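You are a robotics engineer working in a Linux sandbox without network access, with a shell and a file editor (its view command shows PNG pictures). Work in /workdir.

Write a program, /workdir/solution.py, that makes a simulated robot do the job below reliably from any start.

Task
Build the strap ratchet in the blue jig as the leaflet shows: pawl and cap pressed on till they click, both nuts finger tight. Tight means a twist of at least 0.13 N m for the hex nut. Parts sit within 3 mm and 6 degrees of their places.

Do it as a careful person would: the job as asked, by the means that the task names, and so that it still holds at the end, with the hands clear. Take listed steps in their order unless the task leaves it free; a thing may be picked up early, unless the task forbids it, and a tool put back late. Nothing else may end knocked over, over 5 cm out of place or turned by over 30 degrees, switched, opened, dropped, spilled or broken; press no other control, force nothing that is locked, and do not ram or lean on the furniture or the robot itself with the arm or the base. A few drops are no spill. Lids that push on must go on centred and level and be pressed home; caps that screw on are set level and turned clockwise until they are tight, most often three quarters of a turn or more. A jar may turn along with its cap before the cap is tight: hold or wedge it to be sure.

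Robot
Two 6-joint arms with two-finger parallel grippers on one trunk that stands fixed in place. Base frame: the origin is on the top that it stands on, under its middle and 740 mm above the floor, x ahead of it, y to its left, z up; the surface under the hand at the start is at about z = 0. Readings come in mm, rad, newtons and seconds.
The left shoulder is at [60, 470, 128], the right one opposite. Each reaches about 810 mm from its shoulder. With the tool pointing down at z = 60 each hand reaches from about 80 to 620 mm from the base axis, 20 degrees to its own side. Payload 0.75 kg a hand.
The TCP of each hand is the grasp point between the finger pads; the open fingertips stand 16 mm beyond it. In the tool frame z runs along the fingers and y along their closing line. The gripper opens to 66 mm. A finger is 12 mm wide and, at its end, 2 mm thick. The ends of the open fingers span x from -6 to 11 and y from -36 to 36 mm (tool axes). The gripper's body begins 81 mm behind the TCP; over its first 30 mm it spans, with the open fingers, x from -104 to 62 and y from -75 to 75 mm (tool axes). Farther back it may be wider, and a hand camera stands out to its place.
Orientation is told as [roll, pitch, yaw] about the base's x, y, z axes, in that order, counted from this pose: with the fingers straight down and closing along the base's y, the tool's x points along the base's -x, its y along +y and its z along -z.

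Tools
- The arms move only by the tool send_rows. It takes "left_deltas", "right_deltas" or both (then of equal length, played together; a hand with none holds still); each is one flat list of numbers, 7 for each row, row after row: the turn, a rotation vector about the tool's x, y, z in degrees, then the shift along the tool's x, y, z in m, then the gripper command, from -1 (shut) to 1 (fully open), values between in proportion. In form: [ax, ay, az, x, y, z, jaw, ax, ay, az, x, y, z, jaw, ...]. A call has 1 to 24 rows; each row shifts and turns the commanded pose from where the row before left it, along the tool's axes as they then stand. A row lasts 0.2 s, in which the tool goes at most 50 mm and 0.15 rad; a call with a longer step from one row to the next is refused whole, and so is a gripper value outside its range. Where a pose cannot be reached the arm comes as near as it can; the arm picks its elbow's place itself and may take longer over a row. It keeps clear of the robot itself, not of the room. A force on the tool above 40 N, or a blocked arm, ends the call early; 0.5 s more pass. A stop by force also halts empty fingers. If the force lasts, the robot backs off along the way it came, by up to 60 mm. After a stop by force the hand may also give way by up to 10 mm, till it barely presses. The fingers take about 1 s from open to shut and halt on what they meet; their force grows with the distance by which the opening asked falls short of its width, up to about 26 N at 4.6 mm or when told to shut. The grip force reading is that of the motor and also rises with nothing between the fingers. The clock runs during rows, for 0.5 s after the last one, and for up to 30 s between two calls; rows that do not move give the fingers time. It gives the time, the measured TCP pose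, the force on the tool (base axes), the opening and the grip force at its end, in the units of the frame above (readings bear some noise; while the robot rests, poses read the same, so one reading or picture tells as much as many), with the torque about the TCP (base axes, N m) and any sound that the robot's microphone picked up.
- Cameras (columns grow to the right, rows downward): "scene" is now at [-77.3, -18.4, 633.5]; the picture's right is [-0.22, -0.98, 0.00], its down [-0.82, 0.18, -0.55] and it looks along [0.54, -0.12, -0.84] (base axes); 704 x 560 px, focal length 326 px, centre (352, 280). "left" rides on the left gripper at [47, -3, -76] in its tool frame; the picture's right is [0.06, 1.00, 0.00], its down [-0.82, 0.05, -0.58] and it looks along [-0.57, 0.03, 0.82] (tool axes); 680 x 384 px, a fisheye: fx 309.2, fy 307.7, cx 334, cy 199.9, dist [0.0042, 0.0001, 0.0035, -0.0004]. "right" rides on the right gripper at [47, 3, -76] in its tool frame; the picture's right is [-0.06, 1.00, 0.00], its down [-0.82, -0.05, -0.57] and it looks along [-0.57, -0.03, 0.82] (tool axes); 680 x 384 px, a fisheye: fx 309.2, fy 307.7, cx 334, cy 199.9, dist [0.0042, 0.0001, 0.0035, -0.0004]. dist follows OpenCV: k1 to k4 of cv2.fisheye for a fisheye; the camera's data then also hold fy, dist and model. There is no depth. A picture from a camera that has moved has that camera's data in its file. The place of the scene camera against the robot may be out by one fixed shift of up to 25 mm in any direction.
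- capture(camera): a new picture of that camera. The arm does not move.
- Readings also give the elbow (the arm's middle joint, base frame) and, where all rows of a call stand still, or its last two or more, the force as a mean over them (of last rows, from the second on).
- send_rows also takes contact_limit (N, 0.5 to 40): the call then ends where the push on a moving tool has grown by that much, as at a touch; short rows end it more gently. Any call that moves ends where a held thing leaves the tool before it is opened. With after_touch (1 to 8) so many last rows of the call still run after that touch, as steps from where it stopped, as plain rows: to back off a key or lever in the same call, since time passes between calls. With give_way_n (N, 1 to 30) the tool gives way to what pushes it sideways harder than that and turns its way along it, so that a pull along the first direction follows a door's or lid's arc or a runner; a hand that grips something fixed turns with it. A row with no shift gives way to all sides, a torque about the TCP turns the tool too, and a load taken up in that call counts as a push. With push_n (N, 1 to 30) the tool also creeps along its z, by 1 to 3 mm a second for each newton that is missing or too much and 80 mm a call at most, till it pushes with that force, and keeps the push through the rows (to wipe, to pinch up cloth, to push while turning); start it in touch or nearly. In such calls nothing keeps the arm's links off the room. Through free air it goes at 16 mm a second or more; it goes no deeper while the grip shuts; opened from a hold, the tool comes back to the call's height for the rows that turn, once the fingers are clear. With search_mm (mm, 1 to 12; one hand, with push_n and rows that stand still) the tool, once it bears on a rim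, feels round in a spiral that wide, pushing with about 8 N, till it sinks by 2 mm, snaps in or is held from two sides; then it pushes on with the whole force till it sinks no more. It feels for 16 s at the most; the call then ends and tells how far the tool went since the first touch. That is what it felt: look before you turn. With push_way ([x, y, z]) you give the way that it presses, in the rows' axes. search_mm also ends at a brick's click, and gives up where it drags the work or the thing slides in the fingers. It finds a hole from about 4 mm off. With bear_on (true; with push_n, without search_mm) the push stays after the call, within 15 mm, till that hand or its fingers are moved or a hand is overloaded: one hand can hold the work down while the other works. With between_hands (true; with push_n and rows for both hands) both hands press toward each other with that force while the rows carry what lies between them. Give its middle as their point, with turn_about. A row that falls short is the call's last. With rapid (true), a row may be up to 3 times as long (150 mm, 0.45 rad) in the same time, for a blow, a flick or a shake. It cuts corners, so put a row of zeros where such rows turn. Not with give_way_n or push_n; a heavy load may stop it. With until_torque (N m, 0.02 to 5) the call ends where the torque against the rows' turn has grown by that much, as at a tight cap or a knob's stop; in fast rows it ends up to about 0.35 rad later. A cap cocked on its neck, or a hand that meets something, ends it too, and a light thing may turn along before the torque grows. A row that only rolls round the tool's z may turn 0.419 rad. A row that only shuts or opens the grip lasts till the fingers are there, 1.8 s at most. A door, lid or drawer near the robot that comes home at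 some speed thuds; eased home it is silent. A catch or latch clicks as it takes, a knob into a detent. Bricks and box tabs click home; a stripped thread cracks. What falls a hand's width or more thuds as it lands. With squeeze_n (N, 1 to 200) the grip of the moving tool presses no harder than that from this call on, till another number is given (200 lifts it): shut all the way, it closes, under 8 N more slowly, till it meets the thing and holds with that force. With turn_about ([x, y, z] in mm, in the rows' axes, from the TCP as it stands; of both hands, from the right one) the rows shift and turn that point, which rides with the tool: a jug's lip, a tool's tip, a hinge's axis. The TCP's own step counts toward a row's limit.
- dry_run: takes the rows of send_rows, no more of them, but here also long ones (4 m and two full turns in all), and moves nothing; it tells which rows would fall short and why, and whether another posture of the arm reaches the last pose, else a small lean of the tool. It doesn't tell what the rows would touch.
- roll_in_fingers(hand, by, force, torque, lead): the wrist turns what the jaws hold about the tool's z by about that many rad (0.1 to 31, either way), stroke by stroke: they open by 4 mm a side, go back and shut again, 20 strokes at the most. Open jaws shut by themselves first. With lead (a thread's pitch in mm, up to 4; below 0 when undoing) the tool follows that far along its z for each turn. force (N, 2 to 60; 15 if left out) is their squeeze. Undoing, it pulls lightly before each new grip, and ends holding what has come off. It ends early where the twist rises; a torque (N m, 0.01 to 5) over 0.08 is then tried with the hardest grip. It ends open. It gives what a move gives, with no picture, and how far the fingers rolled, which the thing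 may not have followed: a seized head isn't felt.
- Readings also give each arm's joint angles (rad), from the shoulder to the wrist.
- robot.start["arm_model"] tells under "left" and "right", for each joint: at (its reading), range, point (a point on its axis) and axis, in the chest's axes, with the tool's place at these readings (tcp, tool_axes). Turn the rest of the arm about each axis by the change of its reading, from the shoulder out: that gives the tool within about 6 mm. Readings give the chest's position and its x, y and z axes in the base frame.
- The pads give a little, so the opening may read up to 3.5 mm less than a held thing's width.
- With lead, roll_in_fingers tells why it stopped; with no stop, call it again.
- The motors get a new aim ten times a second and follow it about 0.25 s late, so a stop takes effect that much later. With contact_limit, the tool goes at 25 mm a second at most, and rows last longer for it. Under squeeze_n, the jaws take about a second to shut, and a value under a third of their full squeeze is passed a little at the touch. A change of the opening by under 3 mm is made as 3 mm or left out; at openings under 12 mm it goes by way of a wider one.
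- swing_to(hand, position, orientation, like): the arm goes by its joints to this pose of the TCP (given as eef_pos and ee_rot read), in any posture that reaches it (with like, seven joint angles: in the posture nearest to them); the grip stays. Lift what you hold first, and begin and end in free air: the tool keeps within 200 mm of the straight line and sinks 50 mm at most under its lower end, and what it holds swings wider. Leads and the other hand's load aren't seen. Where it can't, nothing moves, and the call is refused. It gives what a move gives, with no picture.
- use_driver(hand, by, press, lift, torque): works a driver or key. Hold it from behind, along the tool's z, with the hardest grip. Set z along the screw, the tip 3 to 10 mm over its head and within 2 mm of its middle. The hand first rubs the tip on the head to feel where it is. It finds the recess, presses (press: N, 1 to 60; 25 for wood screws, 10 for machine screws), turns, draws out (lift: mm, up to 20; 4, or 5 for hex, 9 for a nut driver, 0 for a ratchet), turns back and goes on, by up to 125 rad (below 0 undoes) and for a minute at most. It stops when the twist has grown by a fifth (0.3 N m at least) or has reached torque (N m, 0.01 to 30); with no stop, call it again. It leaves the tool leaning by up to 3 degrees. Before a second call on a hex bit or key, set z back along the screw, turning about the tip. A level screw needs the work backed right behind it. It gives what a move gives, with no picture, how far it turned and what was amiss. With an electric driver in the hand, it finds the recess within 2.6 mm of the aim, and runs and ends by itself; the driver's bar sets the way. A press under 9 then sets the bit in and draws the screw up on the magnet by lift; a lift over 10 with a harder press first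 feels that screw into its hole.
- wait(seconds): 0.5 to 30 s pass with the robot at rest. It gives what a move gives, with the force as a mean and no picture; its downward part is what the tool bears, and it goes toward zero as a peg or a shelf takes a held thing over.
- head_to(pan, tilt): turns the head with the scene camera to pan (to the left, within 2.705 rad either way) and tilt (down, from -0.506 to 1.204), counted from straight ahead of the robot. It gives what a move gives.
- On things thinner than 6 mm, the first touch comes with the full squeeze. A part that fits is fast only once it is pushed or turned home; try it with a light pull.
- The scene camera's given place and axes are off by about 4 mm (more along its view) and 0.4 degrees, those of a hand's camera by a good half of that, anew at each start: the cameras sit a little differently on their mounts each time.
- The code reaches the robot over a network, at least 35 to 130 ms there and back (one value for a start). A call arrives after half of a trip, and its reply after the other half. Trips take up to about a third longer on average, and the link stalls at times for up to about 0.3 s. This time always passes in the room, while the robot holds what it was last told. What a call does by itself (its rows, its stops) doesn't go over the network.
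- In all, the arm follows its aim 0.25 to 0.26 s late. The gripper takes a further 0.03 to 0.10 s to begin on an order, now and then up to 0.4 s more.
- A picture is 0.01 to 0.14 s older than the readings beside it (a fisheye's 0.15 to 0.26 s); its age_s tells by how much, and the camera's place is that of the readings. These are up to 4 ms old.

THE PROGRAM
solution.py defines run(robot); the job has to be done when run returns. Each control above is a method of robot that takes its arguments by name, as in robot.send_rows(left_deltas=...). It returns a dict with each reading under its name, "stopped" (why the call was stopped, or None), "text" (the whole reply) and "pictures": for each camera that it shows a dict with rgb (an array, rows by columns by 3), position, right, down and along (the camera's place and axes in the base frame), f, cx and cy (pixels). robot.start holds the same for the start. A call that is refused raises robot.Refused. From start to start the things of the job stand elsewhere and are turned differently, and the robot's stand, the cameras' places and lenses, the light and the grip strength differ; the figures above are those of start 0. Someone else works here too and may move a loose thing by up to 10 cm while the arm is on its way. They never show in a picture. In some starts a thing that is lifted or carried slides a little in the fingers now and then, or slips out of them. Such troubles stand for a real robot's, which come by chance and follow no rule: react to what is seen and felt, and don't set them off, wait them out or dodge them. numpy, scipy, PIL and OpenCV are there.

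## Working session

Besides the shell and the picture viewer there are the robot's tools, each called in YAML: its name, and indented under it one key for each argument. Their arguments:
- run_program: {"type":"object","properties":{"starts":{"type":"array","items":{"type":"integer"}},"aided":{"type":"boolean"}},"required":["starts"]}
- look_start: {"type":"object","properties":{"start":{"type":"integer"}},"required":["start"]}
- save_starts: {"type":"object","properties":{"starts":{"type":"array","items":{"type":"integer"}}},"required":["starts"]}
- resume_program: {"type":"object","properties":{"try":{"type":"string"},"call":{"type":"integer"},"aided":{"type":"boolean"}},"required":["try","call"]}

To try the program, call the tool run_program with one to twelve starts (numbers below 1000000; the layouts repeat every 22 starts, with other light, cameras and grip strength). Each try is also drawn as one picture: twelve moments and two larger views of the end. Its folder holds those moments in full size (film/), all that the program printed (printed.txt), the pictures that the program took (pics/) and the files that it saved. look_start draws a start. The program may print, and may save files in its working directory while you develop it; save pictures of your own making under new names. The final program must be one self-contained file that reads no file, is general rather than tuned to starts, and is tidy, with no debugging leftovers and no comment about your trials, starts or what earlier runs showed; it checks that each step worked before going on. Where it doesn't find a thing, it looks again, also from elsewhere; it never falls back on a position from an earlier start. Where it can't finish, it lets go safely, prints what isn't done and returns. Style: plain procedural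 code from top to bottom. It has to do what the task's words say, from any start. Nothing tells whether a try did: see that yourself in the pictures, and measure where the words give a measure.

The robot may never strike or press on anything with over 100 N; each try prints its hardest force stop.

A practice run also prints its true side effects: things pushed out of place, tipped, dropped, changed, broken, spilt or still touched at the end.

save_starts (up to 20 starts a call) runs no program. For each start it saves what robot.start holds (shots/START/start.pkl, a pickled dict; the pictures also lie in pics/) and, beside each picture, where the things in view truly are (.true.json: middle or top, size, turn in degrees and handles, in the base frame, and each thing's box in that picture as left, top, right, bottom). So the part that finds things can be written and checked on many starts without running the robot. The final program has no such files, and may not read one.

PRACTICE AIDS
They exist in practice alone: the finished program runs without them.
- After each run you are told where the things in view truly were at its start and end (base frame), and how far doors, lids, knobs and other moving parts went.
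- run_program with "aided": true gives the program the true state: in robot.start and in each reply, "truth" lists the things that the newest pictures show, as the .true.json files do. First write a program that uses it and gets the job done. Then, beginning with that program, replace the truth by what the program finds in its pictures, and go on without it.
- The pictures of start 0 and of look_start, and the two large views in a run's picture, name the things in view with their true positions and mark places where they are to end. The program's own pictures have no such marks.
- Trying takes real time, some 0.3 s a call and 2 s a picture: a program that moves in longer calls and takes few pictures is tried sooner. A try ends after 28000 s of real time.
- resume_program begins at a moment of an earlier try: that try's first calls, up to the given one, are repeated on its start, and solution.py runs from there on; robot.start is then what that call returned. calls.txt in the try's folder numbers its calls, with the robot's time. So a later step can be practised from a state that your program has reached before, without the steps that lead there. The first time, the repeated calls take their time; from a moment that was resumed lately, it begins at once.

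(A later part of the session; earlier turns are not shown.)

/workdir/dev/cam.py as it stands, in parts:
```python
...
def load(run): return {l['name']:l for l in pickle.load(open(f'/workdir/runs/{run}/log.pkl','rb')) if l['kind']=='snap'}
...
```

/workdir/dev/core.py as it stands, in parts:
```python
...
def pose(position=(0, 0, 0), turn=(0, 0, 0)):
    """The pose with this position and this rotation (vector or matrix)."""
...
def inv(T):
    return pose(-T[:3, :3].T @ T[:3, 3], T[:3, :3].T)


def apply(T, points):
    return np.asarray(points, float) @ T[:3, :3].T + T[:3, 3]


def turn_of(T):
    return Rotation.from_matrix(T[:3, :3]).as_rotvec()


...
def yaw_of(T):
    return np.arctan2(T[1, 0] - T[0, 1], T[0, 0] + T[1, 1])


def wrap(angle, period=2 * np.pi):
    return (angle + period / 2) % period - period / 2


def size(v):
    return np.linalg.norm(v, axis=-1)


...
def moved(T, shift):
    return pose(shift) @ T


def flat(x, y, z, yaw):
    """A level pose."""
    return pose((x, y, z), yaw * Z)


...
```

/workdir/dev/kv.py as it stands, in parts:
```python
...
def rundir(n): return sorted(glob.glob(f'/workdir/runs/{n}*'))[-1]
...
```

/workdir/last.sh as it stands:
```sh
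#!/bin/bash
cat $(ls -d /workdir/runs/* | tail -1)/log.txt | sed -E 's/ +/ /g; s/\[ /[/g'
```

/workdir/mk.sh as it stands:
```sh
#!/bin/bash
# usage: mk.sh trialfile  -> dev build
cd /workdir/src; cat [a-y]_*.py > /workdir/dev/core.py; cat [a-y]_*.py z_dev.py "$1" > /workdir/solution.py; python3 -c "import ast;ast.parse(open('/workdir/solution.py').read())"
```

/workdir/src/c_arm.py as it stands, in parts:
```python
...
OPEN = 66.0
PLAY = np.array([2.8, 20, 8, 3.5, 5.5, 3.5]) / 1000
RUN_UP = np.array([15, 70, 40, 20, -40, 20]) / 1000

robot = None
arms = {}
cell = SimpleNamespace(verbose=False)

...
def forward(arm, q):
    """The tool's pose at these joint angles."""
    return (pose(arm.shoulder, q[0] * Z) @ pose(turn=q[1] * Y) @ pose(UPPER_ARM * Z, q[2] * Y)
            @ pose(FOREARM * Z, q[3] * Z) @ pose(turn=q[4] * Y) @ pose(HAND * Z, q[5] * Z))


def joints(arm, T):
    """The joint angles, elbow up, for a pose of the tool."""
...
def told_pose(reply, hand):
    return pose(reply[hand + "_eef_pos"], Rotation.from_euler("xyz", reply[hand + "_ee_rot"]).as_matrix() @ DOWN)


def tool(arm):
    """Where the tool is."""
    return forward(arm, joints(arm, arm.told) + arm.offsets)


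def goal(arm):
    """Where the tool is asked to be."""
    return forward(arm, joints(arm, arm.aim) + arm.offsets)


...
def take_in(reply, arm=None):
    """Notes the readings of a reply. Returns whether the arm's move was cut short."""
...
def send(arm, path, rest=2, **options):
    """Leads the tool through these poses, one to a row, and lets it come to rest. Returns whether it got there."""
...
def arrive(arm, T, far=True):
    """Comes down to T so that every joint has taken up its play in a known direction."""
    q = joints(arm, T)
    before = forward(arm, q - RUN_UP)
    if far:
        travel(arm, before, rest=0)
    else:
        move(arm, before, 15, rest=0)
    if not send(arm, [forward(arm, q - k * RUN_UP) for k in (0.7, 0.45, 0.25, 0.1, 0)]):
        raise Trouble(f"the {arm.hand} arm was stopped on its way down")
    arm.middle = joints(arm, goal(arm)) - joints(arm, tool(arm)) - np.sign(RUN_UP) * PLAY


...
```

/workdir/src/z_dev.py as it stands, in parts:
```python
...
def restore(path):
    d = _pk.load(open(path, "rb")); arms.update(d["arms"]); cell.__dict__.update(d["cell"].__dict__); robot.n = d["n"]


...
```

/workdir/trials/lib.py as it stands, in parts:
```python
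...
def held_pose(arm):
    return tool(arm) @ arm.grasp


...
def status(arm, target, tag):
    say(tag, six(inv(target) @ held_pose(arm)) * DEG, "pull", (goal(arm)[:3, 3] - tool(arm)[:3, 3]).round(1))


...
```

```bash
cd /workdir; cat trials/t1.py trials/t5.py trials/t6.py; ls runs; cat dev/kv.py dev/viz.py; cat runs/018*/log.txt | tail -80 | cut -c1-220
```

```text
def rough_jig(p):
    xs, ys = np.arange(100, 520, 2.), np.arange(-400, 400, 2.)
    P = np.stack(np.meshgrid(xs, ys, [12.], indexing="ij"), -1)[:, :, 0]
    im = sample(p["rgb"], pixels(p, apply(inv(camera_pose(p)), P))).astype(float)
    m = ((im[..., 2] > 1.3 * im[..., 0]) & (im[..., 2] > im[..., 1] * 1.1) & (im[..., 1] > im[..., 0] * 1.1)).astype("uint8")
    n, l, st, ce = cv2.connectedComponentsWithStats(m); k = 1 + np.argmax(st[1:, 4])
    c = cv2.minAreaRect(P[l == k][:, :2].astype("f"))[0]
    return flat(c[0], c[1] + 7, 0, -np.pi / 2)


def trial():
    set_up(robot.start)
    for arm in arms.values(): park(arm)
    p = robot.capture(camera="scene")["pictures"]["scene"]
    cell.truth = robot.truth
    cell.jig = cell.jig_guess = rough_jig(p); cell.sightings = []
    for arm in arms.values():
        t = _time.process_time()
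        calibrate(arm)
        say(arm.hand, len(cell.sightings), "offsets", arm.offsets * 57.3, "mount", six(inv(arm.told_mount) @ arm.mount) * DEG, "vs tips", six(inv(arm.tip_mount) @ arm.mount) * DEG, "jig", six(cell.jig) * DEG, "cpu", _time.process_time() - t)
        park(arm)
    for hand, q, seen, w in cell.sightings:
        print(hand, six(inv(forward(arms[hand], q + arms[hand].offsets) @ arms[hand].mount @ seen) @ cell.jig) * DEG)
    r = robot.dry_run(**rows_for(arms["right"], arms["right"].aim, [pose((100, -400, 30), DOWN), pose((900, -400, 30), DOWN), pose((300, -400, 130), DOWN)])); print(r)
    checkpoint("cal")


def trial():
    restore("/workdir/runs/009_start17/ck_cal.pkl"); truth_things(17)
    arm, place = fetch("spool", 0, flat(0, 0, 14, 0), HALF_TURNS, 9.5)
    target = cell.jig @ moved(place, 20 * Z); rng = np.random.default_rng(0); cell.verbose = True
    for k in range(5):
        U = moved(target, np.r_[rng.normal(0, 3, 2), 0])
        arrive(arm, moved(U, 14 * Z) @ inv(arm.grasp), k == 0); status(arm, U, "arrived")
        if k == 0: checkpoint("held")
        U = moved(U, np.r_[rng.normal(0, 1, 2), 0])
        for up in (14, 10, 7, 4, 2, 0, -3): aim_at(arm, U, up)


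def trial():
    restore("/workdir/runs/009_start17/ck_cal.pkl"); truth_things(17)
    for step in STEPS: step()
002_start20
004_start0
005_start0
006_start0
007_start17
007_start22
008_start2
009_start17
009_start2
009_start22
010_start17
011_start17
012_start17
013_start17
014_start17
015_start17
016_start17
017_start17
018_start17
import sys,pickle,glob
sys.path.insert(0,'/workdir/dev')
import core
from core import *
import viz
np.set_printoptions(precision=2,suppress=True,linewidth=200)
DEG=np.array([1,1,1,57.3,57.3,57.3])
def rundir(n): return sorted(glob.glob(f'/workdir/runs/{n}*'))[-1]
def keeps(run):
    L=pickle.load(open(rundir(run)+'/log.pkl','rb')); out=[]
    for l in L:
        if l[0]=='keep':
            p=prepare(l[2]); p['tag']=l[1]
            a=[a for a in p['arms'].values() if size((tool(a)@a.mount)[:3,3]-p['eye'][:3,3])<1]
            p['arm']=a[0] if a else None
            p['cover']=fingers(inv(a[0].mount),a[0].opening) if a else []
            out.append(p)
    return out
def ov(p,things,s=3,crop=None,pad=20,label=None):
    im=viz.overlay(p,[(a,inv(p['eye'])@T) for a,T in things],p['cover'],s,crop,pad).copy()
    cv2.putText(im,label or f"{p.get('n')} {p.get('tag')}",(3,14),0,0.5,(255,255,0),1); return im
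def raw(p,crop=(0,0,680,384),s=2): return ov(p,[],s,crop)
from core import *
from PIL import Image
def overlay(pic,things,others=(),s=3,crop=None,pad=20):
    im=(255*(pic['rgb']/255.)**0.7).astype('uint8'); im=cv2.resize(im,None,fx=s,fy=s,interpolation=cv2.INTER_CUBIC); U=[]
    for i,(part,T) in enumerate(things):
        p,t=visible_edges(pic,part,T,[x for j,x in enumerate(things) if j!=i]+list(others))
        if not len(p): continue
        uv=pixels(pic,apply(T,p)); U.append(uv)
        for u in (uv+0.5)*s-0.5: cv2.circle(im,tuple(int(round(x*8)) for x in u),8,[(0,255,0),(255,0,255),(0,255,255),(255,255,0),(255,60,60)][i%5],-1,cv2.LINE_AA,3)
    if crop is None and U:
        U=np.vstack(U); a=(U.min(0)-pad).clip(0).astype(int); b=(U.max(0)+pad).astype(int); crop=(a[0],a[1],b[0],b[1])
    return im[crop[1]*s:crop[3]*s,crop[0]*s:crop[2]*s] if crop else im
def tile(ims,width=1800,path='/tmp/m.png'):
    x=y=h=0;P=[]
    for im in ims:
        if x+im.shape[1]>width and x: x=0;y+=h;h=0
        P.append((x,y));x+=im.shape[1]+4;h=max(h,im.shape[0]+4)
    W=Image.new('RGB',(max(p[0]+im.shape[1] for p,im in zip(P,ims)),y+h))
    for p,im in zip(P,ims): W.paste(Image.fromarray(im),p)
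    W.save(path)
[37 74s] at grasp [-0.47  0.    0.97  0.15  0.23 -0.04]
[38 75s] closed 21.2 26.2 [ 0.25 -0.74 -0.63 -0.14  0.16 -0.02]
[40 78s]   held found 0.81 [-0.3   0.05  0.8   0.16  0.5  -0.01] sd [0.25 0.1  0.38 0.09 0.24 0.23] w 21.2
[42 83s] arrived [ 1.06  1.42 17.3   0.45  0.22  0.21] pull [-1.1  1.2 -3.3]
[42 83s] checkpoint held
      need [ 0.  10.2 -7.   5.8  3.7  2.7] went [  0.9  12.9 -13.3   4.9  12.7  -0.6] pull [  1.1   6.2 -14.7   3.3   5.1   9.1]
[43 84s]    aim 14 [ 0.07 -0.55 14.16 -0.18 -0.19  0.31] pull [0.4 2.9 1.5]
      need [  0.    1.8  12.   -0.9 -18.3   3.6] went [  1.4   3.7  10.2  -6.2 -19.6  10.5] pull [-0.3  4.3  3.1  1.6 -4.5  2.1]
[44 86s]    aim 10 [-0.36  0.53  9.59  0.12 -0.09 -0.22] pull [-0.1 -0.1 -3.2]
      need [ 0.   0.   9.1  2.3 -9.5 -5.7] went [ 0.1  2.9 -0.5  2.6 -1.5 -8.3] pull [ -0.3   1.4  12.6   8.3 -12.5  -2.3]
[45 87s]    aim 7 [-0.85  0.34  8.28  0.12 -0.1   0.18] pull [-1.4 -0.3 -4.3]
      need [  0.    0.   14.9   0.2 -16.3   1.4] went [  0.3   0.3  15.3  -0.2 -18.3   5.2] pull [ -0.6   1.1  12.3   8.7 -10.6   0.9]
[46 88s]    aim 4 [-0.27  0.04  3.88  0.15  0.02 -0.2 ] pull [-1.5 -0.7 -4.1]
      need [ 0.   2.6  1.5 -0.1 -1.9 -3.7] went [ -0.    9.1   9.1   5.5  -5.9 -11.7] pull [-0.6 -0.3  4.7  3.1 -6.6  1.9]
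[47 90s]    aim 2 [ 1.16 -1.92 -3.86 -0.27 -0.46  0.29] pull [-0.1  0.  -1. ]
      need [  0.    0.  -12.5  -6.    8.2   8.5] went [ -0.2   1.1 -15.   -3.3  11.9  10. ] pull [-0.5 -1.4 -8.8 -1.4  0.8  7.4]
[48 91s]    aim 0 [-0.18 -0.53 -0.04 -0.25 -0.4  -0.12] pull [1.7 1.7 3.8]
      need [  0.    0.   11.3  -1.1 -16.2  -3.8] went [ -0.5   0.2  10.7  -3.4 -18.6  -1.8] pull [ 0.  -1.6  7.7  0.9 -7.8 -1.6]
[49 92s]    aim -3 [-0.17  0.98 -2.83  0.21 -0.17 -0.12] pull [-0.4 -0.5 -1.3]
[51 96s] arrived [ 0.71  0.91 17.09  0.19  0.12  0.17] pull [-0.8  0.8 -3.1]
      need [ 0.  10.9 -8.3  2.6  0.4  2.4] went [  1.8  14.6 -13.4   0.4   3.1   0.5] pull [  0.1   2.  -10.7   2.4  -5.5   6.6]
[52 98s]    aim 14 [-0.82 -0.13 13.48  0.02 -0.07  0.26] pull [1.8 3.4 3.1]
      need [  0.    0.   12.   -2.  -13.5   3.8] went [  0.1   0.1   9.1  -8.  -12.    9. ] pull [ 0.1  1.9  8.3 -0.9 -7.   1.4]
[53 99s]    aim 10 [ 0.2   1.17 10.81  0.33 -0.15 -0.18] pull [-0.4 -0.9 -3.6]
      need [ 0.   3.3  7.4  6.4 -8.8 -6.1] went [ -0.2   1.1  12.1   4.  -10.9 -12.4] pull [ 0.3  4.2  3.6  8.5 -4.8  0.7]
[54 100s]    aim 7 [ 1.03  0.18  6.69  0.32 -0.21  0.34] pull [-1.4  0.6 -3.1]
      need [ 0.   5.1  0.9  3.7 -6.4  4.5] went [-0.3  9.   0.4  9.6 -6.9  6.4] pull [ 0.6  0.3  4.1  2.6 -4.4  5.8]
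[55 102s]    aim 4 [-0.51 -0.89  2.16 -0.31 -0.02 -0.23] pull [-0.8  0.1 -1.3]
      need [ 0.   0.   0.5 -4.8 -1.  -2.9] went [  0.    1.2   0.8 -10.6   0.3  -7.4] pull [ 0.6 -0.9  3.8  1.5 -5.7  3.3]
[56 103s]    aim 2 [ 1.1   0.73  0.98  0.23 -0.48  0.35] pull [-0.4  0.3 -0.4]
      need [ 0.   0.   4.7  6.4 -8.6  3.4] went [  0.9   0.7   1.7  14.3 -11.3  10.1] pull [-0.3 -1.7  6.8  0.6 -2.9  3.6]
[57 104s]    aim 0 [-2.42 -0.91  0.96 -0.31  0.41 -0.47] pull [-0.6 -1.1 -1.3]
      need [ 0.   1.7  9.3 -9.4 -7.  -6.5] went [ -0.5   0.3  10.1 -15.3  -5.3 -10.8] pull [ 0.3  1.6  6.  -0.5 -4.6  0.8]
[58 106s]    aim -3 [ 1.28  0.96 -2.71  0.44 -0.36  0.3 ] pull [-0.5 -0.8 -2.7]
[60 109s] arrived [ 0.31  2.49 18.21  0.53  0.14  0.18] pull [-2.1  0.4 -4.2]
      need [ 3.1  4.3  6.1  5.1 -3.6  4.7] went [ 2.3  6.6  4.7  6.3 -3.2  1.4] pull [ 2.8  3.1  5.9  4.5 -3.4  6.9]
[61 111s]    aim 14 [-0.02  0.32 13.27 -0.03 -0.05  0.12] pull [-2.5  0.3 -3.5]
      need [  0.    2.    8.2   2.  -11.    0.1] went [-0.6  2.2  3.6  8.7 -2.1 -1.3] pull [  3.4   2.9  10.6  -2.2 -12.2   8.3]
[62 112s]    aim 10 [-0.17 -1.23 11.14 -0.52  0.03  0.01] pull [-1.5  0.1 -4.6]
      need [  0.    3.    9.7  -4.1 -16.7  -1.2] went [  1.    2.7   8.9 -16.  -15.6  -1.9] pull [  2.5   3.4  11.4   2.8 -13.3  -2.9]
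[63 113s]    aim 7 [ 1.1   1.53  7.19  0.4  -0.3   0.31] pull [-1.8  0.2 -5. ]
      need [ 0.   3.3  6.1  9.9 -9.7  1.5] went [ -0.4   4.6   8.8  16.2 -15.3   1.9] pull [ 2.8  2.1  8.7  3.6 -7.7  3.7]
[64 114s]    aim 4 [-0.8  -0.59  2.84 -0.29  0.27 -0.2 ] pull [-2.3  0.2 -3.6]
      need [ 0.   0.   2.4 -4.4 -2.  -2.6] went [ 0.6 -1.1  4.9 -7.1 -2.7 -4.2] pull [ 2.2  3.2  6.2 -0.7 -7.  -1.7]
[65 116s]    aim 2 [ 0.59 -0.11  1.76  0.08 -0.02  0.17] pull [-1.2  0.  -3.5]
      need [ 0.   4.  -0.6  1.3 -3.2  2.3] went [ 0.2  7.  -1.3  3.8  1.5  6. ] pull [  2.    0.2   6.9   3.7 -11.7   1.6]
[66 117s]    aim 0 [ 0.53 -1.28 -1.66 -0.43 -0.22 -0.2 ] pull [-1.1  1.  -1.7]
      need [  0.    0.    5.9  -2.4 -13.2  -4.6] went [  1.3  -0.5   9.6  -2.5 -21.6  -8.1] pull [ 0.6  0.7  3.2 -3.2 -3.3 -1.9]
[67 118s]    aim -3 [-0.92 -0.01 -3.44  0.26  0.22  0.21] pull [-0.  -0.4 -1.4]
[69 122s] arrived [ 0.37  2.38 17.8   0.19  0.13  0.29] pull [-2.2  0.5 -3.8]
      need [ 5.6 -0.  12.  -1.5 -6.8 10.7] went [ 6.1  0.6 12.9 -9.4 -7.4 16.2] pull [ 3.9  2.   7.2 -0.3 -7.5  3.8]
[70 123s]    aim 14 [ 0.95  0.88 13.21  0.14 -0.38 -0.14] pull [-2.   0.5 -3.1]
      need [  0.    1.8   9.1   7.6 -14.1  -6.4] went [  0.9   1.1   9.6  10.7 -17.1 -11.3] pull [ 3.   3.3  6.7  3.6 -4.5  1.7]
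[71 124s]    aim 10 [-1.04 -0.48 10.49  0.08  0.17  0.23] pull [-2.5  0.2 -3.8]
      need [ 0.   3.5  5.2 -4.7 -5.9  5.1] went [-0.7  5.2  1.1 -4.6 -0.5  8. ] pull [ 3.7  1.6 10.8 -3.5 -9.8  5.9]
[72 125s]    aim 7 [ 0.2   0.14  7.19 -0.04 -0.21 -0.17] pull [-1.8 -0.4 -4.1]
      need [  0.    1.7   8.8   2.5 -12.9  -5.4] went [ 1.7  4.4  2.9 -0.4 -7.5 -3.8] pull [  2.1  -0.2  16.7   6.4 -15.3  -2.7]
[73 126s]    aim 4 [-0.5  -0.19  4.19  0.07 -0.24  0.09] pull [-2.6 -0.4 -4.7]
      need [ 0.   0.   7.9 -1.4 -9.7  1.2] went [ -0.7   0.3  16.8  -1.1 -19.8  -3.8] pull [ 2.8 -0.4  7.8 -3.8 -5.1  9.3]
[74 128s]    aim 2 [ 0.73  0.18 -0.61  0.3  -0.19  0.14] pull [-1.4 -0.6 -2.2]
      need [ 0.   0.9 -3.5  2.5  2.3  2.3] went [ 1.2  0.   0.2  1.7  4.2 11.5] pull [  1.6   3.5 -11.9   4.    4.    0.1]
[75 129s]    aim 0 [ 1.   -1.43 -0.92 -0.13 -0.29 -0.42] pull [-0.   2.9  2.1]
      need [ 0.   4.4  0.6 -1.9 -9.5 -7.8] went [ -0.    5.3  -7.8  -8.1  -1.6 -15. ] pull [  1.6   2.5  -3.5   3.1 -14.9   0.3]
[76 130s]    aim -3 [-0.03  1.43 -1.19  0.64 -0.41  0.53] pull [1.  3.7 0.8]
[78 134s] arrived [ 1.08  1.91 18.2   0.41  0.11  0.21] pull [-1.6  1.2 -4.2]
      need [ 3.1 11.1 -5.1  3.1 -1.2  6.2] went [  3.1  14.8 -10.1   3.1  -2.9   4.5] pull [  2.7   3.7 -10.    3.5  -1.7   7.1]
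[79 135s]    aim 14 [-1.31  0.97 13.79  0.14  0.14  0.08] pull [-0.2  3.5  1.6]
      need [ 0.   0.  12.4  1.1 -9.5 -0.1] went [ 1.1  2.5 15.6  6.3 -9.1  1.3] pull [ 1.6  1.3  2.9 -1.8 -2.1  5.7]
[80 137s]    aim 10 [ 0.15 -2.13  7.65 -0.45 -0.1  -0.09] pull [-0.7 -0.1 -1.6]
      need [ 0.   0.   3.  -7.5 -9.9 -0.6] went [  0.8   1.6  -1.6 -19.    0.5   6.7] pull [  0.8  -0.4   7.5   2.8 -12.5  -1.5]
[81 138s]    aim 7 [ 1.91  0.7   6.91  0.29 -0.67 -0.1 ] pull [-0.4  0.7 -1.6]
      need [  0.    2.6   7.4   9.6 -15.9  -6.2] went [  1.6   1.2   6.3   6.3 -17.5  -1.1] pull [ -0.8   5.1   8.6  13.1 -10.9  -6.6]
[82 140s]    aim 4 [-0.76  0.21  5.2   0.36 -0.03 -0.16] pull [-1.5  0.5 -4.9]
      need [-3.3  3.3  5.1  8.8 -4.3 -9.6] went [ -5.1   6.6   2.5  19.3  -1.  -14.8] pull [ -1.1   1.9  11.2   2.6 -14.2  -1.4]
[83 141s]    aim 2 [-0.52 -0.98  1.13 -0.51  0.09  0.02] pull [ 0.1 -0.6 -4. ]
      need [ 0.   0.   4.1 -5.  -6.3  0.8] went [ -2.1   0.    9.4  -0.5 -11.7  -6.8] pull [ 1.   1.8  5.9 -8.9 -8.7  6.1]
[84 142s]    aim 0 [ 0.53  0.2  -1.47 -0.27  0.13  0.19] pull [ 0.8 -0.7 -2.7]
      need [ 0.   2.3  1.7  2.5 -4.7  1.4] went [ 0.6  0.8 -0.1 -1.9  0.5 10.2] pull [  0.4   3.3   7.6   7.  -13.9  -2.6]
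[85 143s]    aim -3 [ 0.67 -0.01 -1.96 -0.4   0.07 -0.29] pull [-0.7  0.9 -3.5]
[85 143s] end wall 59 cpu 1
```

View /workdir/start0/pics/000_scene.png

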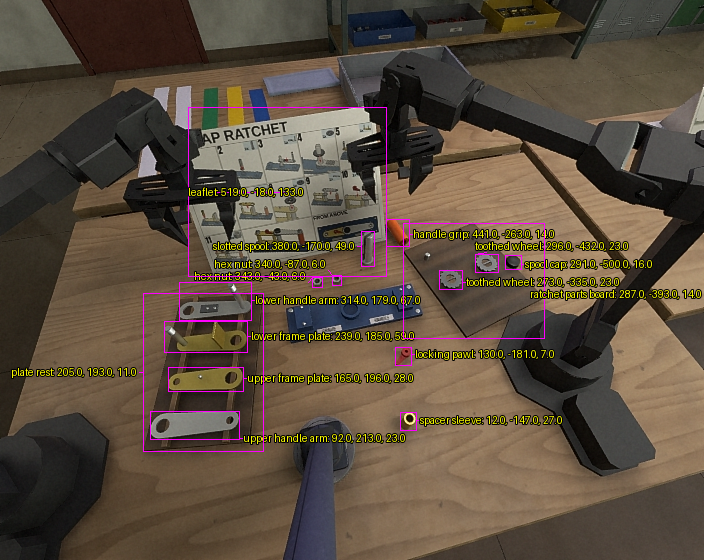

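```bash
cd /workdir; python3 - <<'E'
s=open('src/c_arm.py').read()
i=s.index('    arm.middle = joints(arm, goal(arm))')
s=s[:i]+'''

def wanted(arm, T, point):
    """The turns of waist, shoulder, wrist and roll that bring the tool's `point` and heading to those of T, and by how
    much the point would miss if the shoulder turned alone."""
    def miss(q):
        U = forward(arm, q)
        return np.r_[apply(T, point) - apply(U, point), turn_of(T @ inv(U))[2]]

    q, need, used = joints(arm, tool(arm)), np.zeros(6), [0, 1, 4, 5]
    for _ in range(2):
        rates = np.array([miss(q + need) - miss(q + need + 1e-4 * e) for e in np.eye(6)[used]]).T * 1e4
        need[used] += np.linalg.solve(rates, miss(q + need))
    return need, miss(q + need * np.eye(6)[1])


def nudge(arm, turns):
    """Turns the joints by a little. Those that stick are rocked back first, so that they always stop from one side."""
    q = joints(arm, goal(arm)) + turns
    return send(arm, [forward(arm, q - k * ROCK) for k in (1, 1, 0)])


def lower(arm, depth, step=6.0, **options):
    """Lowers the tool by the shoulder alone, so that the other joints stay where they stick."""
    q, n = joints(arm, goal(arm)), int(abs(depth) / step) + 1
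    turn = depth / size((goal(arm)[:3, 3] - arm.shoulder)[:2]) * np.eye(6)[1]
    return send(arm, [forward(arm, q + turn * k / n) for k in range(1, n + 1)], **options)
'''
s=s.replace("PLAY = np.array([2.8, 20, 8, 3.5, 5.5, 3.5]) / 1000\n","")
s=s.replace("RUN_UP = np.array([15, 70, 40, 20, -40, 20]) / 1000\n","RUN_UP = np.array([15, 70, 40, 20, -40, 20]) / 1000\nROCK = np.array([10, 0, 0, 0, -22, 22]) / 1000\n")
s=s.replace("cell = SimpleNamespace(verbose=False)","cell = SimpleNamespace()")
open('src/c_arm.py','w').write(s)
E
cat > trials/t5.py <<'E'


def trial():
    restore("/workdir/runs/018_start17/ck_held.pkl")
    arm = [a for a in arms.values() if a.held][0]
    target = cell.jig @ flat(0, 0, 34, 0); rng = np.random.default_rng(0)
    if abs(wrap(yaw_of(target) - yaw_of(held_pose(arm)))) > 1: target = target @ pose(turn=np.pi * Z)
    p = arm.grasp[:3, 3]
    for k in range(5):
        U = moved(target, np.r_[rng.normal(0, 3, 2), 0])
        arrive(arm, moved(U, 5 * Z) @ inv(arm.grasp), False); status(arm, U, "arrived")
        U = moved(U, np.r_[rng.normal(0, 1, 2), 0])
        for i in range(4):
            need, miss = wanted(arm, U @ inv(arm.grasp), p); q = joints(arm, tool(arm))
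            nudge(arm, need * [1, 0, 1, 1, 1, 1])
            print("   miss", miss * [1, 1, 1, 57.3], "need", (need * 1e3).round(1), "went", ((joints(arm, tool(arm)) - q) * 1e3).round(1))
        print("   miss", wanted(arm, U @ inv(arm.grasp), p)[1] * [1, 1, 1, 57.3])
        for i in range(3):
            q = joints(arm, tool(arm)); lower(arm, 4); status(arm, U, "   lower"); print("           went", ((joints(arm, tool(arm)) - q) * 1e3).round(1))
E
cat trials/lib.py trials/t5.py > /tmp/t.py; ./mk.sh /tmp/t.py
```

```text
(no output)
```

resume_program:
  try: "018_start17"
  call: 42

```text
start 17: the program ran to its end; ended at 151 s after 45 calls; force stops 0; side effects: rt spool is still touched; rt spool does not stay where it was left; picture: runs/019_start17/film.png
truly, at the start (base frame, mm): slotted spool middle [438.0, -43.0, 49.0], turned -127.0 degrees; lower handle arm middle [404.0, 322.0, 67.0], turned -81.0 degrees; toothed wheel middle [350.0, -240.0, 23.0], turned -90.0 degrees; lower frame plate middle [331.0, 306.0, 59.0], turned -81.0 degrees; spacer sleeve middle [260.0, 35.0, 27.0], turned 105.0 degrees; handle grip middle [177.0, -396.0, 35.0], turned -3.0 degrees; upper frame plate middle [257.0, 295.0, 28.0], turned -81.0 degrees; toothed wheel middle [350.0, -340.0, 23.0], turned -90.0 degrees; upper handle arm middle [182.0, 289.0, 23.0], turned -81.0 degrees; locking pawl middle [563.0, -358.0, 7.0], turned 120.0 degrees; spool cap middle [176.0, -323.0, 7.0], turned -126.0 degrees; hex nut middle [265.0, -264.0, 15.0], turned -56.0 degrees; hex nut middle [451.0, 8.0, 6.0], turned 116.0 degrees; plate rest middle [296.0, 304.0, 11.0], turned -81.0 degrees; ratchet parts board middle [350.0, -300.0, 14.0], turned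 -90.0 degrees; leaflet middle [630.0, -64.0, 133.0], turned -90.0 degrees
truly, at the end (base frame, mm): slotted spool middle [348.0, 1.0, 81.0], turned -89.0 degrees; lower handle arm middle [404.0, 322.0, 67.0], turned -81.0 degrees; toothed wheel middle [350.0, -240.0, 23.0], turned -90.0 degrees; lower frame plate middle [331.0, 306.0, 59.0], turned -81.0 degrees; spacer sleeve middle [260.0, 35.0, 27.0], turned 105.0 degrees; handle grip middle [177.0, -396.0, 35.0], turned -3.0 degrees; upper frame plate middle [257.0, 295.0, 28.0], turned -81.0 degrees; toothed wheel middle [350.0, -340.0, 23.0], turned -90.0 degrees; upper handle arm middle [182.0, 289.0, 23.0], turned -81.0 degrees; spool cap middle [176.0, -323.0, 7.0], turned -126.0 degrees; hex nut middle [265.0, -264.0, 15.0], turned -56.0 degrees; hex nut middle [451.0, 8.0, 6.0], turned 116.0 degrees; leaflet middle [630.0, -64.0, 133.0], turned -90.0 degrees; ratchet parts board middle [350.0, -300.0, 14.0], turned -90.0 degrees; plate rest middle [296.0, 304.0, 11.0], turned -81.0 degrees
51s]    lower [-0.28 -0.12 -2.43  0.03 -0.18 -0.17] pull [-1.3  1.5 -3.5]
           went [ 0.9  7.7 -0.2 -3.5  0.9  2.2]
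[87 151s] end wall 50 cpu 1
```

```bash
/workdir/last.sh
```

```text
[44 86s] arrived [0.03 1.84 8.5 0.5 0.03 0.08] pull [-1.5 0.1 -3.5]
 miss [-0.43 1.29 0.22 -0.08] need [2. 15.8 0. 0. -3.9 3.1] went [0.6 2.1 2.5 5.2 -5.1 -4.8]
 miss [0.32 0.16 0.08 -0.25] need [-0.4 12.6 0. 0. -1.4 4.1] went [-1. 0.4 2.3 0.6 -0.6 5. ]
 miss [0.27 0.78 0.2 0.09] need [0.5 11. 0. 0. -3.5 -1.6] went [0.9 1.4 -1.6 -1.7 9.4 -1.8]
 miss [1.45 2.09 0.64 -0.15] need [0.2 10.3 0. 0. -11.1 1.5] went [1.2 0.4 1.1 1. -16.3 6.6]
 miss [0.14 -1.13 -0.24 0.28]
[49 94s] lower [-3.59 1.09 5.01 0.58 0.74 -0.38] pull [-0.3 0.2 -2.8]
 went [1.2 1.4 0.9 -1. -10.2 2.2]
[50 95s] lower [-2.73 0.93 1.6 0.47 0.35 -0.27] pull [-0.4 0.4 -3.3]
 went [0. 5.7 0.4 -1.7 0.8 -1.5]
[51 97s] lower [-1.44 -0.17 -4.43 0.01 -0.23 -0.23] pull [0.2 1. -1.3]
 went [-0.2 10.1 1. 1.3 1.9 -1. ]
[53 100s] arrived [0.39 2.23 10.01 0.55 0.2 0.02] pull [-1.8 0.5 -5. ]
 miss [-0. 2.74 0.6 -0.02] need [2.9 19.2 0. 0. -10.2 2.3] went [2.9 5. 2.3 0.5 -9.5 1.7]
 miss [0.51 0.6 0.2 -0.03] need [-0.1 13. 0. 0. -3.4 0.1] went [-1.2 0.5 3.2 1.1 4.2 -4.8]
 miss [1.13 2.32 0.67 -0.24] need [0.8 11. 0. 0. -11.3 3.8] went [4.3 1.3 -1.7 -1.5 -7.8 12.4]
 miss [1.78 -0.62 0.1 0.22] need [-3.1 10.5 0. 0. -1.6 -7.4] went [-4.9 0.2 0.2 3.8 -16.2 -11.8]
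 miss [-2.3 -2.5 -0.9 0.03]
[58 108s] lower [-2.75 1.91 5.03 0.89 0.83 -0.13] pull [0. 0.7 -2.4]
 went [1.6 2.6 -0.3 -2.6 3.2 4.7]
[59 109s] lower [-1.68 2.21 -0.29 0.73 0.28 -0.13] pull [-0.6 1.1 -1. ]
 went [-0.4 10. -0.9 -3.3 0.5 0.7]
[60 110s] lower [-1.52 1.79 -3.9 0.54 0.03 -0.09] pull [-0.5 0.8 -1.4]
 went [0.3 6.6 0.2 0.7 -1.3 -0.8]
[62 114s] arrived [0.35 1.88 9.4 0.53 0.14 0.09] pull [-1.5 0.5 -4.4]
 miss [-1.65 1.66 0.14 -0.09] need [4.1 17.4 0. 0. -2.5 5.7] went [3.3 2.9 0.8 0.5 6. 0.7]
 miss [0.92 1.95 0.54 -0.27] need [0.7 14.1 0. 0. -9.4 4.6] went [-1.9 3.3 0. 6.5 -16.5 1.4]
 miss [-1.16 -1.27 -0.43 0.14] need [0.3 11. 0. 0. 7.4 -1.2] went [3. -0.4 1.4 -3.6 14.8 9. ]
 miss [2.06 1.28 0.53 0.28] need [-1.4 10.6 0. 0. -9.3 -7.9] went [-1.7 0.6 0.1 1.4 -12.7 -17.9]
 miss [-0.53 -0.63 -0.2 -0.48]
[67 122s] lower [-2.26 1.23 4.59 0.35 0.32 -0.11] pull [-0.7 0.8 -2.7]
 went [0.9 3. -1. -1.4 -3.8 11.8]
[68 123s] lower [-2.79 1.21 2.89 0.47 0.35 -0.03] pull [-0.8 -0. -5. ]
 went [1.2 2.3 2.3 -1.1 -6. -0.7]
[69 124s] lower [-2.08 0.16 -2.94 -0.06 -0.1 -0.02] pull [-0.3 0. -3.2]
 went [-0.6 10.7 -0.2 4.2 1.2 -2.1]
[71 128s] arrived [0.64 1.34 10.2 0.32 0.22 -0.12] pull [-1.1 0.8 -5.2]
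 miss [-1.7 1.27 0.05 0.12] need [3.8 18.7 0. 0. -1. 1.7] went [0.4 3.7 -0.5 3.4 5.5 -12.1]
 miss [-0.43 1.71 0.32 -0.54] need [2.2 15.3 0. 0. -5.6 11.6] went [3.6 0. 0.9 -3.7 -3.7 22.4]
 miss [0.58 0.56 0.18 0.43] need [-0. 14.7 0. 0. -3.2 -8.4] went [3.6 0.8 0.8 -0.9 -6. -7.8]
 miss [1.3 -1.23 -0.1 -0.17] need [-3.3 13.5 0. 0. 1.7 -0.1] went [-4.8 1.3 2.8 1.1 3.6 -4.5]
 miss [0.09 1.33 0.3 -0.14]
[76 135s] lower [-0.51 1.15 4.09 0.11 -0.08 0.03] pull [-0.4 1.9 -2.6]
 went [-0.3 3.7 -0.4 1. -6.3 0.6]
[77 136s] lower [-1.13 1.23 2.09 0.11 -0.07 -0.08] pull [-0.7 0.9 -4.6]
 went [0.8 3.9 0.3 -0.6 -4.6 2.5]
[78 138s] lower [-0.27 0.65 -3.53 -0.17 -0.47 -0.08] pull [-0.5 1.2 -2.9]
 went [-0.2 8.7 3. 0.9 -3.2 -0.9]
[80 141s] arrived [0.44 1.57 8.58 0.24 0.11 0.12] pull [-1.4 0.5 -3.6]
 miss [-0.35 2.69 0.54 -0.12] need [3.4 16.5 0. 0. -9.3 4.5] went [2.6 1.9 0.9 0.4 -6.1 5.6]
 miss [0.26 0.98 0.25 0.09] need [0.7 14.2 0. 0. -4.2 -1.4] went [0.2 0.3 1.3 1.8 2.2 -2.8]
 miss [1.12 1.42 0.46 -0.06] need [-0. 13.3 0. 0. -7.8 0.1] went [0.1 1.8 0.9 -2.7 -14.2 -3.6]
 miss [-1.17 -0.68 -0.31 -0.21] need [0.8 11. 0. 0. 5.1 5.4] went [0.5 -1.5 3.6 3.1 7.2 5.2]
 miss [1.19 0.95 0.37 0.05]
[85 149s] lower [-1.1 0.18 3.58 0.18 0.32 -0.18] pull [-1.1 1.6 -1.6]
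 went [0.5 6.2 -3.3 -1.3 -4.4 2.8]
[86 150s] lower [-1.11 0.27 1.88 0.18 0.32 -0.17] pull [-1.4 1.3 -3.9]
 went [-0.2 2. 2.5 0.5 -4.4 -1. ]
[87 151s] lower [-0.28 -0.12 -2.43 0.03 -0.18 -0.17] pull [-1.3 1.5 -3.5]
 went [0.9 7.7 -0.2 -3.5 0.9 2.2]
[87 151s] end wall 50 cpu 1
```

```bash
cd /workdir; cat > dev/r1.py <<'E'
import sys,pickle
sys.path.insert(0,'/workdir/dev')
from kv import *
L=pickle.load(open(rundir('019')+'/log.pkl','rb'))
d=pickle.load(open(rundir('018')+'/ck_held.pkl','rb')); arm=[a for a in d['arms'].values() if a.held][0]; h=arm.hand
aim=arm.aim
np.set_printoptions(precision=1,suppress=True,linewidth=200)
print(L[3][2]['text'])
for l in L[1:32]:
    if l[0]!='send_rows': continue
    r=l[2]; rows=np.array(l[1][h+'_deltas']).reshape(-1,7)
    for w in rows: aim=aim@pose(w[3:6]*1000,np.radians(w[:3]))
    qa=joints(arm,aim); q=joints(arm,told_pose(r,h)); j=np.array(r[h+'_joint angles']); j=np.delete(j,2)
    if l is L[1]: j0=j-q
    print(len(rows),'pose-cmd',(q-qa)*1e3,'  joint-cmd',(j-j0-qa)*1e3,' xyz',told_pose(r,h)[:3,3]-aim[:3,3])
E
python3 dev/r1.py
```

```text
clock: 88.1
left_eef_pos: [295.2, 573.5, 257.3]
left_ee_rot: [-0.056, 0.004, 0.428]
left_force: [2.0, 0.5, -0.3]
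left_mean force: [1.6, 1.0, 0.17]
left_wrist_torque: [-0.01, -0.01, 0.02]
left_width: 66.0
left_gripper_force: 0.1
left_joint angles: [-0.457, -0.33, 0.0, 1.817, 0.056, 1.662, -0.026]
left_elbow: [23.0, 452.1, 431.0]
right_eef_pos: [351.4, 0.2, 80.7]
right_ee_rot: [0.02, -0.332, 1.281]
right_force: [1.6, 2.1, 2.3]
right_mean force: [1.59, 1.69, 1.58]
right_wrist_torque: [-0.33, 0.11, 0.06]
right_width: 21.2
right_gripper_force: 26.1
right_joint angles: [0.974, 0.536, 0.0, 1.325, 0.141, 0.974, -0.374]
right_elbow: [175.0, -300.9, 356.1]
right joints allow a turn about the tool's z of: [3.316, -2.618]
chest position: [0.3, -0.1, 128.0]
chest axes: [[1.0, 0.0, 0.0], [0.0, 1.0, 0.0], [0.0, 0.0, 1.0]]
head pan, tilt: [0.033, 1.11]
3 pose-cmd [ 3.4 40.5  9.5  2.7  0.8  3.2]   joint-cmd [ 3.4 40.5  9.5  2.7  0.8  3.2]  xyz [ -3.7  -1.2 -25.9]
7 pose-cmd [-0.1 -4.1 -4.6 -7.7  3.2  1.2]   joint-cmd [-1.6 -5.5 -2.5 -6.3  1.8  0.2]  xyz [ 1.5 -0.1  3.5]
5 pose-cmd [-1.4 -2.  -2.1 -2.5  1.9 -6.7]   joint-cmd [-1.6 -3.5 -0.5 -3.3  0.7 -6.9]  xyz [ 1.1 -0.4  1.6]
5 pose-cmd [-2.1 -1.6  0.3 -1.9  2.7 -5.8]   joint-cmd [-3.2 -1.5  0.5 -1.3  2.1 -5. ]  xyz [ 0.9 -1.2  0.6]
5 pose-cmd [-1.7 -0.2 -1.3 -3.6 15.6 -6. ]   joint-cmd [-3.7 -1.5  0.5 -1.3 14.6 -7.4]  xyz [-0.4 -2.9 -0.4]
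5 pose-cmd [-0.8  0.2 -0.2 -2.5 10.4 -0.8]   joint-cmd [-1.9 -0.5  0.5 -1.3  9.7  0.1]  xyz [-0.5 -2.  -0.7]
3 pose-cmd [ 0.4 -5.5  0.7 -3.5  0.2  1.4]   joint-cmd [ 0.1 -7.6  2.5 -1.3 -1.3  0.1]  xyz [ 0.3 -0.2  2.7]
3 pose-cmd [ 0.5 -7.   1.1 -5.2  0.9 -0.1]   joint-cmd [ 0.1 -7.8  2.5 -4.3 -1.3  0.1]  xyz [ 0.4 -0.4  3.3]
3 pose-cmd [ 0.3 -4.1  2.1 -3.9  2.9 -1. ]   joint-cmd [ 0.1 -4.   2.5 -3.3  2.7  0.1]  xyz [-0.2 -1.   1.3]
5 pose-cmd [ 5.1 36.3 16.4 -2.8 -2.7  5.5]   joint-cmd [ 5.4 34.  17.3 -3.4 -2.9  5.3]  xyz [ -4.2  -2.1 -25.9]
7 pose-cmd [-1.5 -8.1 -2.3 -6.4  2.1  0.2]   joint-cmd [-1.6 -9.   0.3 -4.4  0.1  1.3]  xyz [ 1.9 -0.5  5. ]
5 pose-cmd [-1.5 -3.   0.  -5.9  2.8 -0.5]   joint-cmd [-2.6 -4.   1.3 -4.4  2.3 -0.9]  xyz [ 1.2 -1.3  1.4]
5 pose-cmd [-2.6 -2.6  3.2 -4.8 10.4 -5.3]   joint-cmd [-2.5 -2.   3.3 -4.4 10.7 -5. ]  xyz [ 0.2 -3.4 -0.4]
5 pose-cmd [ 0.9 -1.3  1.6 -6.3 13.9  3.3]   joint-cmd [ 0.7 -2.   3.3 -4.4 13.   4.2]  xyz [-1.5 -2.7 -0.8]
5 pose-cmd [-0.9 -1.   1.7 -2.5 -0.7 -1.1]   joint-cmd [-2.3 -2.   3.3 -2.4 -1.4  0.6]  xyz [ 0.6 -0.7 -0. ]
3 pose-cmd [ 0.7 -5.5  1.4 -5.1  2.5  3.6]   joint-cmd [-2.3 -6.1  3.3 -2.4  0.6  0.6]  xyz [-0.  -0.7  2.3]
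3 pose-cmd [ 0.3 -2.7  0.4 -8.4  3.   4.3]   joint-cmd [-0.3 -4.2  3.3 -6.4  0.6  2.6]  xyz [ 0.6 -1.1  1. ]
3 pose-cmd [ 0.6 -3.3  0.6 -7.8  1.7  3.6]   joint-cmd [-0.3 -4.4  1.3 -6.4  0.6  4.6]  xyz [ 0.5 -0.8  1.4]
5 pose-cmd [ 1.2 35.3 13.5  1.1 -2.8 -1.6]   joint-cmd [ 1.  34.  15.7  0.9 -4.9  0.4]  xyz [ -2.6  -2.2 -24.1]
7 pose-cmd [-0.8 -7.2 -1.9 -6.6  2.  -0.2]   joint-cmd [-2.  -8.  -1.3 -5.1  0.1 -0.6]  xyz [ 1.5 -0.5  4.4]
5 pose-cmd [-1.7 -4.3 -1.1 -6.1 10.5 -5.2]   joint-cmd [-2.1 -7.   0.7 -4.1  9.6 -6.3]  xyz [ 0.6 -2.2  2. ]
5 pose-cmd [-4.3 -1.1 -1.1  0.5  3.4 -8.4]   joint-cmd [-4.8 -3.   0.7 -0.1  1.  -6.9]  xyz [ 1.7 -1.4  0.8]
5 pose-cmd [-1.6 -1.5  0.3 -3.2 10.9  1.7]   joint-cmd [-2.1 -3.   0.7 -4.1  9.6  1.3]  xyz [-0.2 -2.4 -0. ]
5 pose-cmd [-1.9 -0.9  0.4 -1.8  7.5 -8.3]   joint-cmd [-1.7 -1.   0.7 -2.1  6.9 -6.8]  xyz [ 0.2 -1.9 -0.2]
3 pose-cmd [-1.  -5.1 -0.6 -3.2  3.7  3.5]   joint-cmd [-1.7 -7.2  0.7 -2.1  2.9  3.2]  xyz [ 0.7 -0.8  2.7]
3 pose-cmd [  0.2 -10.    1.6  -4.3  -2.4   2.8]   joint-cmd [ -0.7 -12.4   2.7  -2.1  -4.1   3.2]  xyz [0.8 0.  5. ]
3 pose-cmd [-0.5 -6.5  1.5 -0.1 -1.1  0.7]   joint-cmd [-0.7 -8.7  3.7 -0.1 -4.1  2.2]  xyz [ 0.3 -0.   3.2]
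5 pose-cmd [ 3.6 41.7  9.3  0.2 -2.1  3.5]   joint-cmd [ 3.2 41.2 10.4 -0.6 -3.4  3.6]  xyz [ -3.1  -1.  -26.2]
7 pose-cmd [-1.6 -9.4 -0.9 -3.5  3.9  2.2]   joint-cmd [-1.8 -9.8  0.4 -4.6  3.6  3.6]  xyz [ 1.1 -0.8  5.2]
5 pose-cmd [ -5.   -5.7  -1.5  -0.2  10.4 -11.6]   joint-cmd [ -5.7  -6.8   0.4   0.4   7.6 -11. ]  xyz [ 1.5 -2.4  3. ]
5 pose-cmd [-3.6 -5.7 -0.5 -3.9 12.3 -0.8]   joint-cmd [-3.9 -6.8  2.4 -2.6 11.2 -2.6]  xyz [ 1.  -2.9  2.5]
```

```bash
cd /workdir; cat > trials/t5.py <<'E'


def trial():
    restore("/workdir/runs/018_start17/ck_held.pkl")
    arm = [a for a in arms.values() if a.held][0]; rng = np.random.default_rng(0)
    def rd():
        j = np.delete(np.array(cell.reply[arm.hand + "_joint angles"]), 2) + [0, .195, -.194, 0, 0, 0] * np.array([1, 1, 1, 1, 1, 1]) * 0
        return j - joints(arm, arm.aim)
    send(arm, [goal(arm)]); j0 = rd()
    def pr(tag): print("%-8s" % tag, ((rd() - j0) * 1e3).round(0), (arm.told - arm.aim)[:3, 3].round(1))
    for k in range(6):
        nudge(arm, rng.normal(0, 0.004, 6) * [1, 0, 0, 0, 1, 1]); pr("nudge")
        for i in range(3):
            send(arm, [goal(arm)], rest=0); pr(" rest")
        take_in(robot.wait(seconds=3)); pr(" wait")
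        lower(arm, 1.0); pr(" lower")
E
cat trials/lib.py trials/t5.py > /tmp/t.py; ./mk.sh /tmp/t.py
```

```text
(no output)
```

resume_program:
  try: "018_start17"
  call: 42

```text
start 17: the program ran to its end; ended at 138 s after 37 calls; force stops 0; side effects: rt spool is still touched; picture: runs/020_start17/film.png
truly, at the start (base frame, mm): slotted spool middle [438.0, -43.0, 49.0], turned -127.0 degrees; lower handle arm middle [404.0, 322.0, 67.0], turned -81.0 degrees; toothed wheel middle [350.0, -240.0, 23.0], turned -90.0 degrees; lower frame plate middle [331.0, 306.0, 59.0], turned -81.0 degrees; spacer sleeve middle [260.0, 35.0, 27.0], turned 105.0 degrees; handle grip middle [177.0, -396.0, 35.0], turned -3.0 degrees; upper frame plate middle [257.0, 295.0, 28.0], turned -81.0 degrees; toothed wheel middle [350.0, -340.0, 23.0], turned -90.0 degrees; upper handle arm middle [182.0, 289.0, 23.0], turned -81.0 degrees; locking pawl middle [563.0, -358.0, 7.0], turned 120.0 degrees; spool cap middle [176.0, -323.0, 7.0], turned -126.0 degrees; hex nut middle [265.0, -264.0, 15.0], turned -56.0 degrees; hex nut middle [451.0, 8.0, 6.0], turned 116.0 degrees; plate rest middle [296.0, 304.0, 11.0], turned -81.0 degrees; ratchet parts board middle [350.0, -300.0, 14.0], turned -90.0 degrees; leaflet middle [630.0, -64.0, 133.0], turned -90.0 degrees
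truly, at the end (base frame, mm): slotted spool middle [351.0, -1.0, 91.0], turned -90.0 degrees; lower handle arm middle [404.0, 322.0, 67.0], turned -81.0 degrees; toothed wheel middle [350.0, -240.0, 23.0], turned -90.0 degrees; lower frame plate middle [331.0, 306.0, 59.0], turned -81.0 degrees; spacer sleeve middle [260.0, 35.0, 27.0], turned 105.0 degrees; handle grip middle [177.0, -396.0, 35.0], turned -3.0 degrees; upper frame plate middle [257.0, 295.0, 28.0], turned -81.0 degrees; toothed wheel middle [350.0, -340.0, 23.0], turned -90.0 degrees; upper handle arm middle [182.0, 289.0, 23.0], turned -81.0 degrees; spool cap middle [176.0, -323.0, 7.0], turned -126.0 degrees; hex nut middle [265.0, -264.0, 15.0], turned -56.0 degrees; hex nut middle [451.0, 8.0, 6.0], turned 116.0 degrees; leaflet middle [630.0, -64.0, 133.0], turned -90.0 degrees; ratchet parts board middle [350.0, -300.0, 14.0], turned -90.0 degrees; plate rest middle [296.0, 304.0, 11.0], turned -81.0 degrees
 [-0.3 -2.3 -1.5]
 wait    [ 0.  8. -4.  0. 10.  3.] [-0.5 -2.  -1.7]
 lower   [ 0.  8. -4.  0. 10.  3.] [-0.4 -1.9 -0.8]
[79 138s] end wall 39 cpu 1
```

```bash
/workdir/last.sh
```

```text
nudge [-1. 3. 2. -0. 4. -3.] [-0.1 -2.1 0.3]
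 rest [-1. 3. 2. -0. 4. -3.] [-0.2 -2.1 0.1]
 rest [-1. 3. 2. -0. 4. -3.] [-0.2 -2.1 -0.1]
 rest [-1. 3. 2. -0. 2. -3.] [-0.3 -2. -0.2]
 wait [1. 5. 2. -0. 2. -3.] [-0.4 -1.9 -0.9]
 lower [1. 3. 2. -0. 2. -3.] [-0.4 -1.8 -0.2]
nudge [-2. 5. -0. -0. 14. -2.] [-0.2 -4. -1.6]
 rest [-2. 7. -0. 1. 14. -2.] [-0.2 -3.7 -1.5]
 rest [-2. 7. -2. 1. 14. -2.] [-0.2 -3.7 -1.3]
 rest [-2. 7. -2. 1. 14. -2.] [-0.1 -3.5 -1.2]
 wait [-1. 8. -4. 1. 12. 0.] [-0.6 -2.2 -1.4]
 lower [-1. 6. -4. 1. 11. 0.] [-0.4 -1.8 -0.5]
nudge [-3. 6. -4. 1. 7. -5.] [1.1 -2.5 -0.7]
 rest [-1. 6. -2. 1. 7. -5.] [1. -2.5 -0.9]
 rest [-1. 6. -2. 1. 7. -5.] [0.9 -2.5 -1.1]
 rest [-1. 6. -2. 1. 6. -5.] [0.9 -2.5 -1.1]
 wait [-1. 8. -2. 1. 6. -5.] [0.7 -2.4 -1.6]
 lower [-1. 7. -2. 1. 6. -5.] [0.6 -2.2 -0.8]
nudge [-0. 7. -2. -0. 13. 0.] [-0.7 -2.9 -1.6]
 rest [-0. 7. -2. -2. 13. 3.] [-0.7 -2.8 -1.6]
 rest [-0. 7. -2. -2. 13. 3.] [-0.7 -2.7 -1.6]
 rest [-0. 7. -2. -2. 11. 3.] [-0.7 -2.6 -1.7]
 wait [-0. 9. -4. -2. 11. 3.] [-0.8 -2. -1.7]
 lower [-0. 7. -4. -2. 9. 3.] [-0.7 -1.7 -0.8]
nudge [0. 7. -4. 1. 11. 2.] [-0.5 -2.4 -1. ]
 rest [0. 9. -4. 1. 11. 2.] [-0.5 -2.3 -1. ]
 rest [0. 9. -4. 1. 11. 2.] [-0.5 -2.2 -1.1]
 rest [0. 9. -4. 1. 11. 2.] [-0.5 -2.1 -1.2]
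 wait [0. 9. -4. 1. 10. 4.] [-0.6 -1.9 -1.5]
 lower [0. 7. -4. 0. 10. 4.] [-0.8 -1.4 -0.7]
nudge [-1. 8. -4. 0. 12. 3.] [-0.2 -2.4 -1.1]
 rest [0. 8. -4. 0. 10. 3.] [-0.3 -2.3 -1.2]
 rest [0. 8. -4. 0. 10. 3.] [-0.3 -2.3 -1.4]
 rest [0. 8. -4. 0. 10. 3.] [-0.3 -2.3 -1.5]
 wait [0. 8. -4. 0. 10. 3.] [-0.5 -2. -1.7]
 lower [0. 8. -4. 0. 10. 3.] [-0.4 -1.9 -0.8]
[79 138s] end wall 39 cpu 1
```

```bash
cd /workdir; cat > trials/t5.py <<'E'


def trial():
    restore("/workdir/runs/018_start17/ck_held.pkl")
    arm = [a for a in arms.values() if a.held][0]; rng = np.random.default_rng(0)
    def rd():
        j = np.delete(np.array(cell.reply[arm.hand + "_joint angles"]), 2)
        return j - joints(arm, arm.aim)
    send(arm, [goal(arm)]); j0 = rd()
    def pr(tag): print("%-8s" % tag, ((rd() - j0) * 1e3).round(0), (arm.told - arm.aim)[:3, 3].round(1))
    E1 = np.eye(6)[1]
    for k in range(10):
        q = joints(arm, goal(arm)) + rng.normal(0, 0.008, 6) * [1, 0, 0, 1, 1, 1]
        send(arm, [forward(arm, q)]); pr("step")
        for i in range(2):
            send(arm, [forward(arm, q - a * 0.016 * E1) for a in (1, 0)]); pr(" purge")
E
cat trials/lib.py trials/t5.py > /tmp/t.py; ./mk.sh /tmp/t.py
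```

```text
(no output)
```

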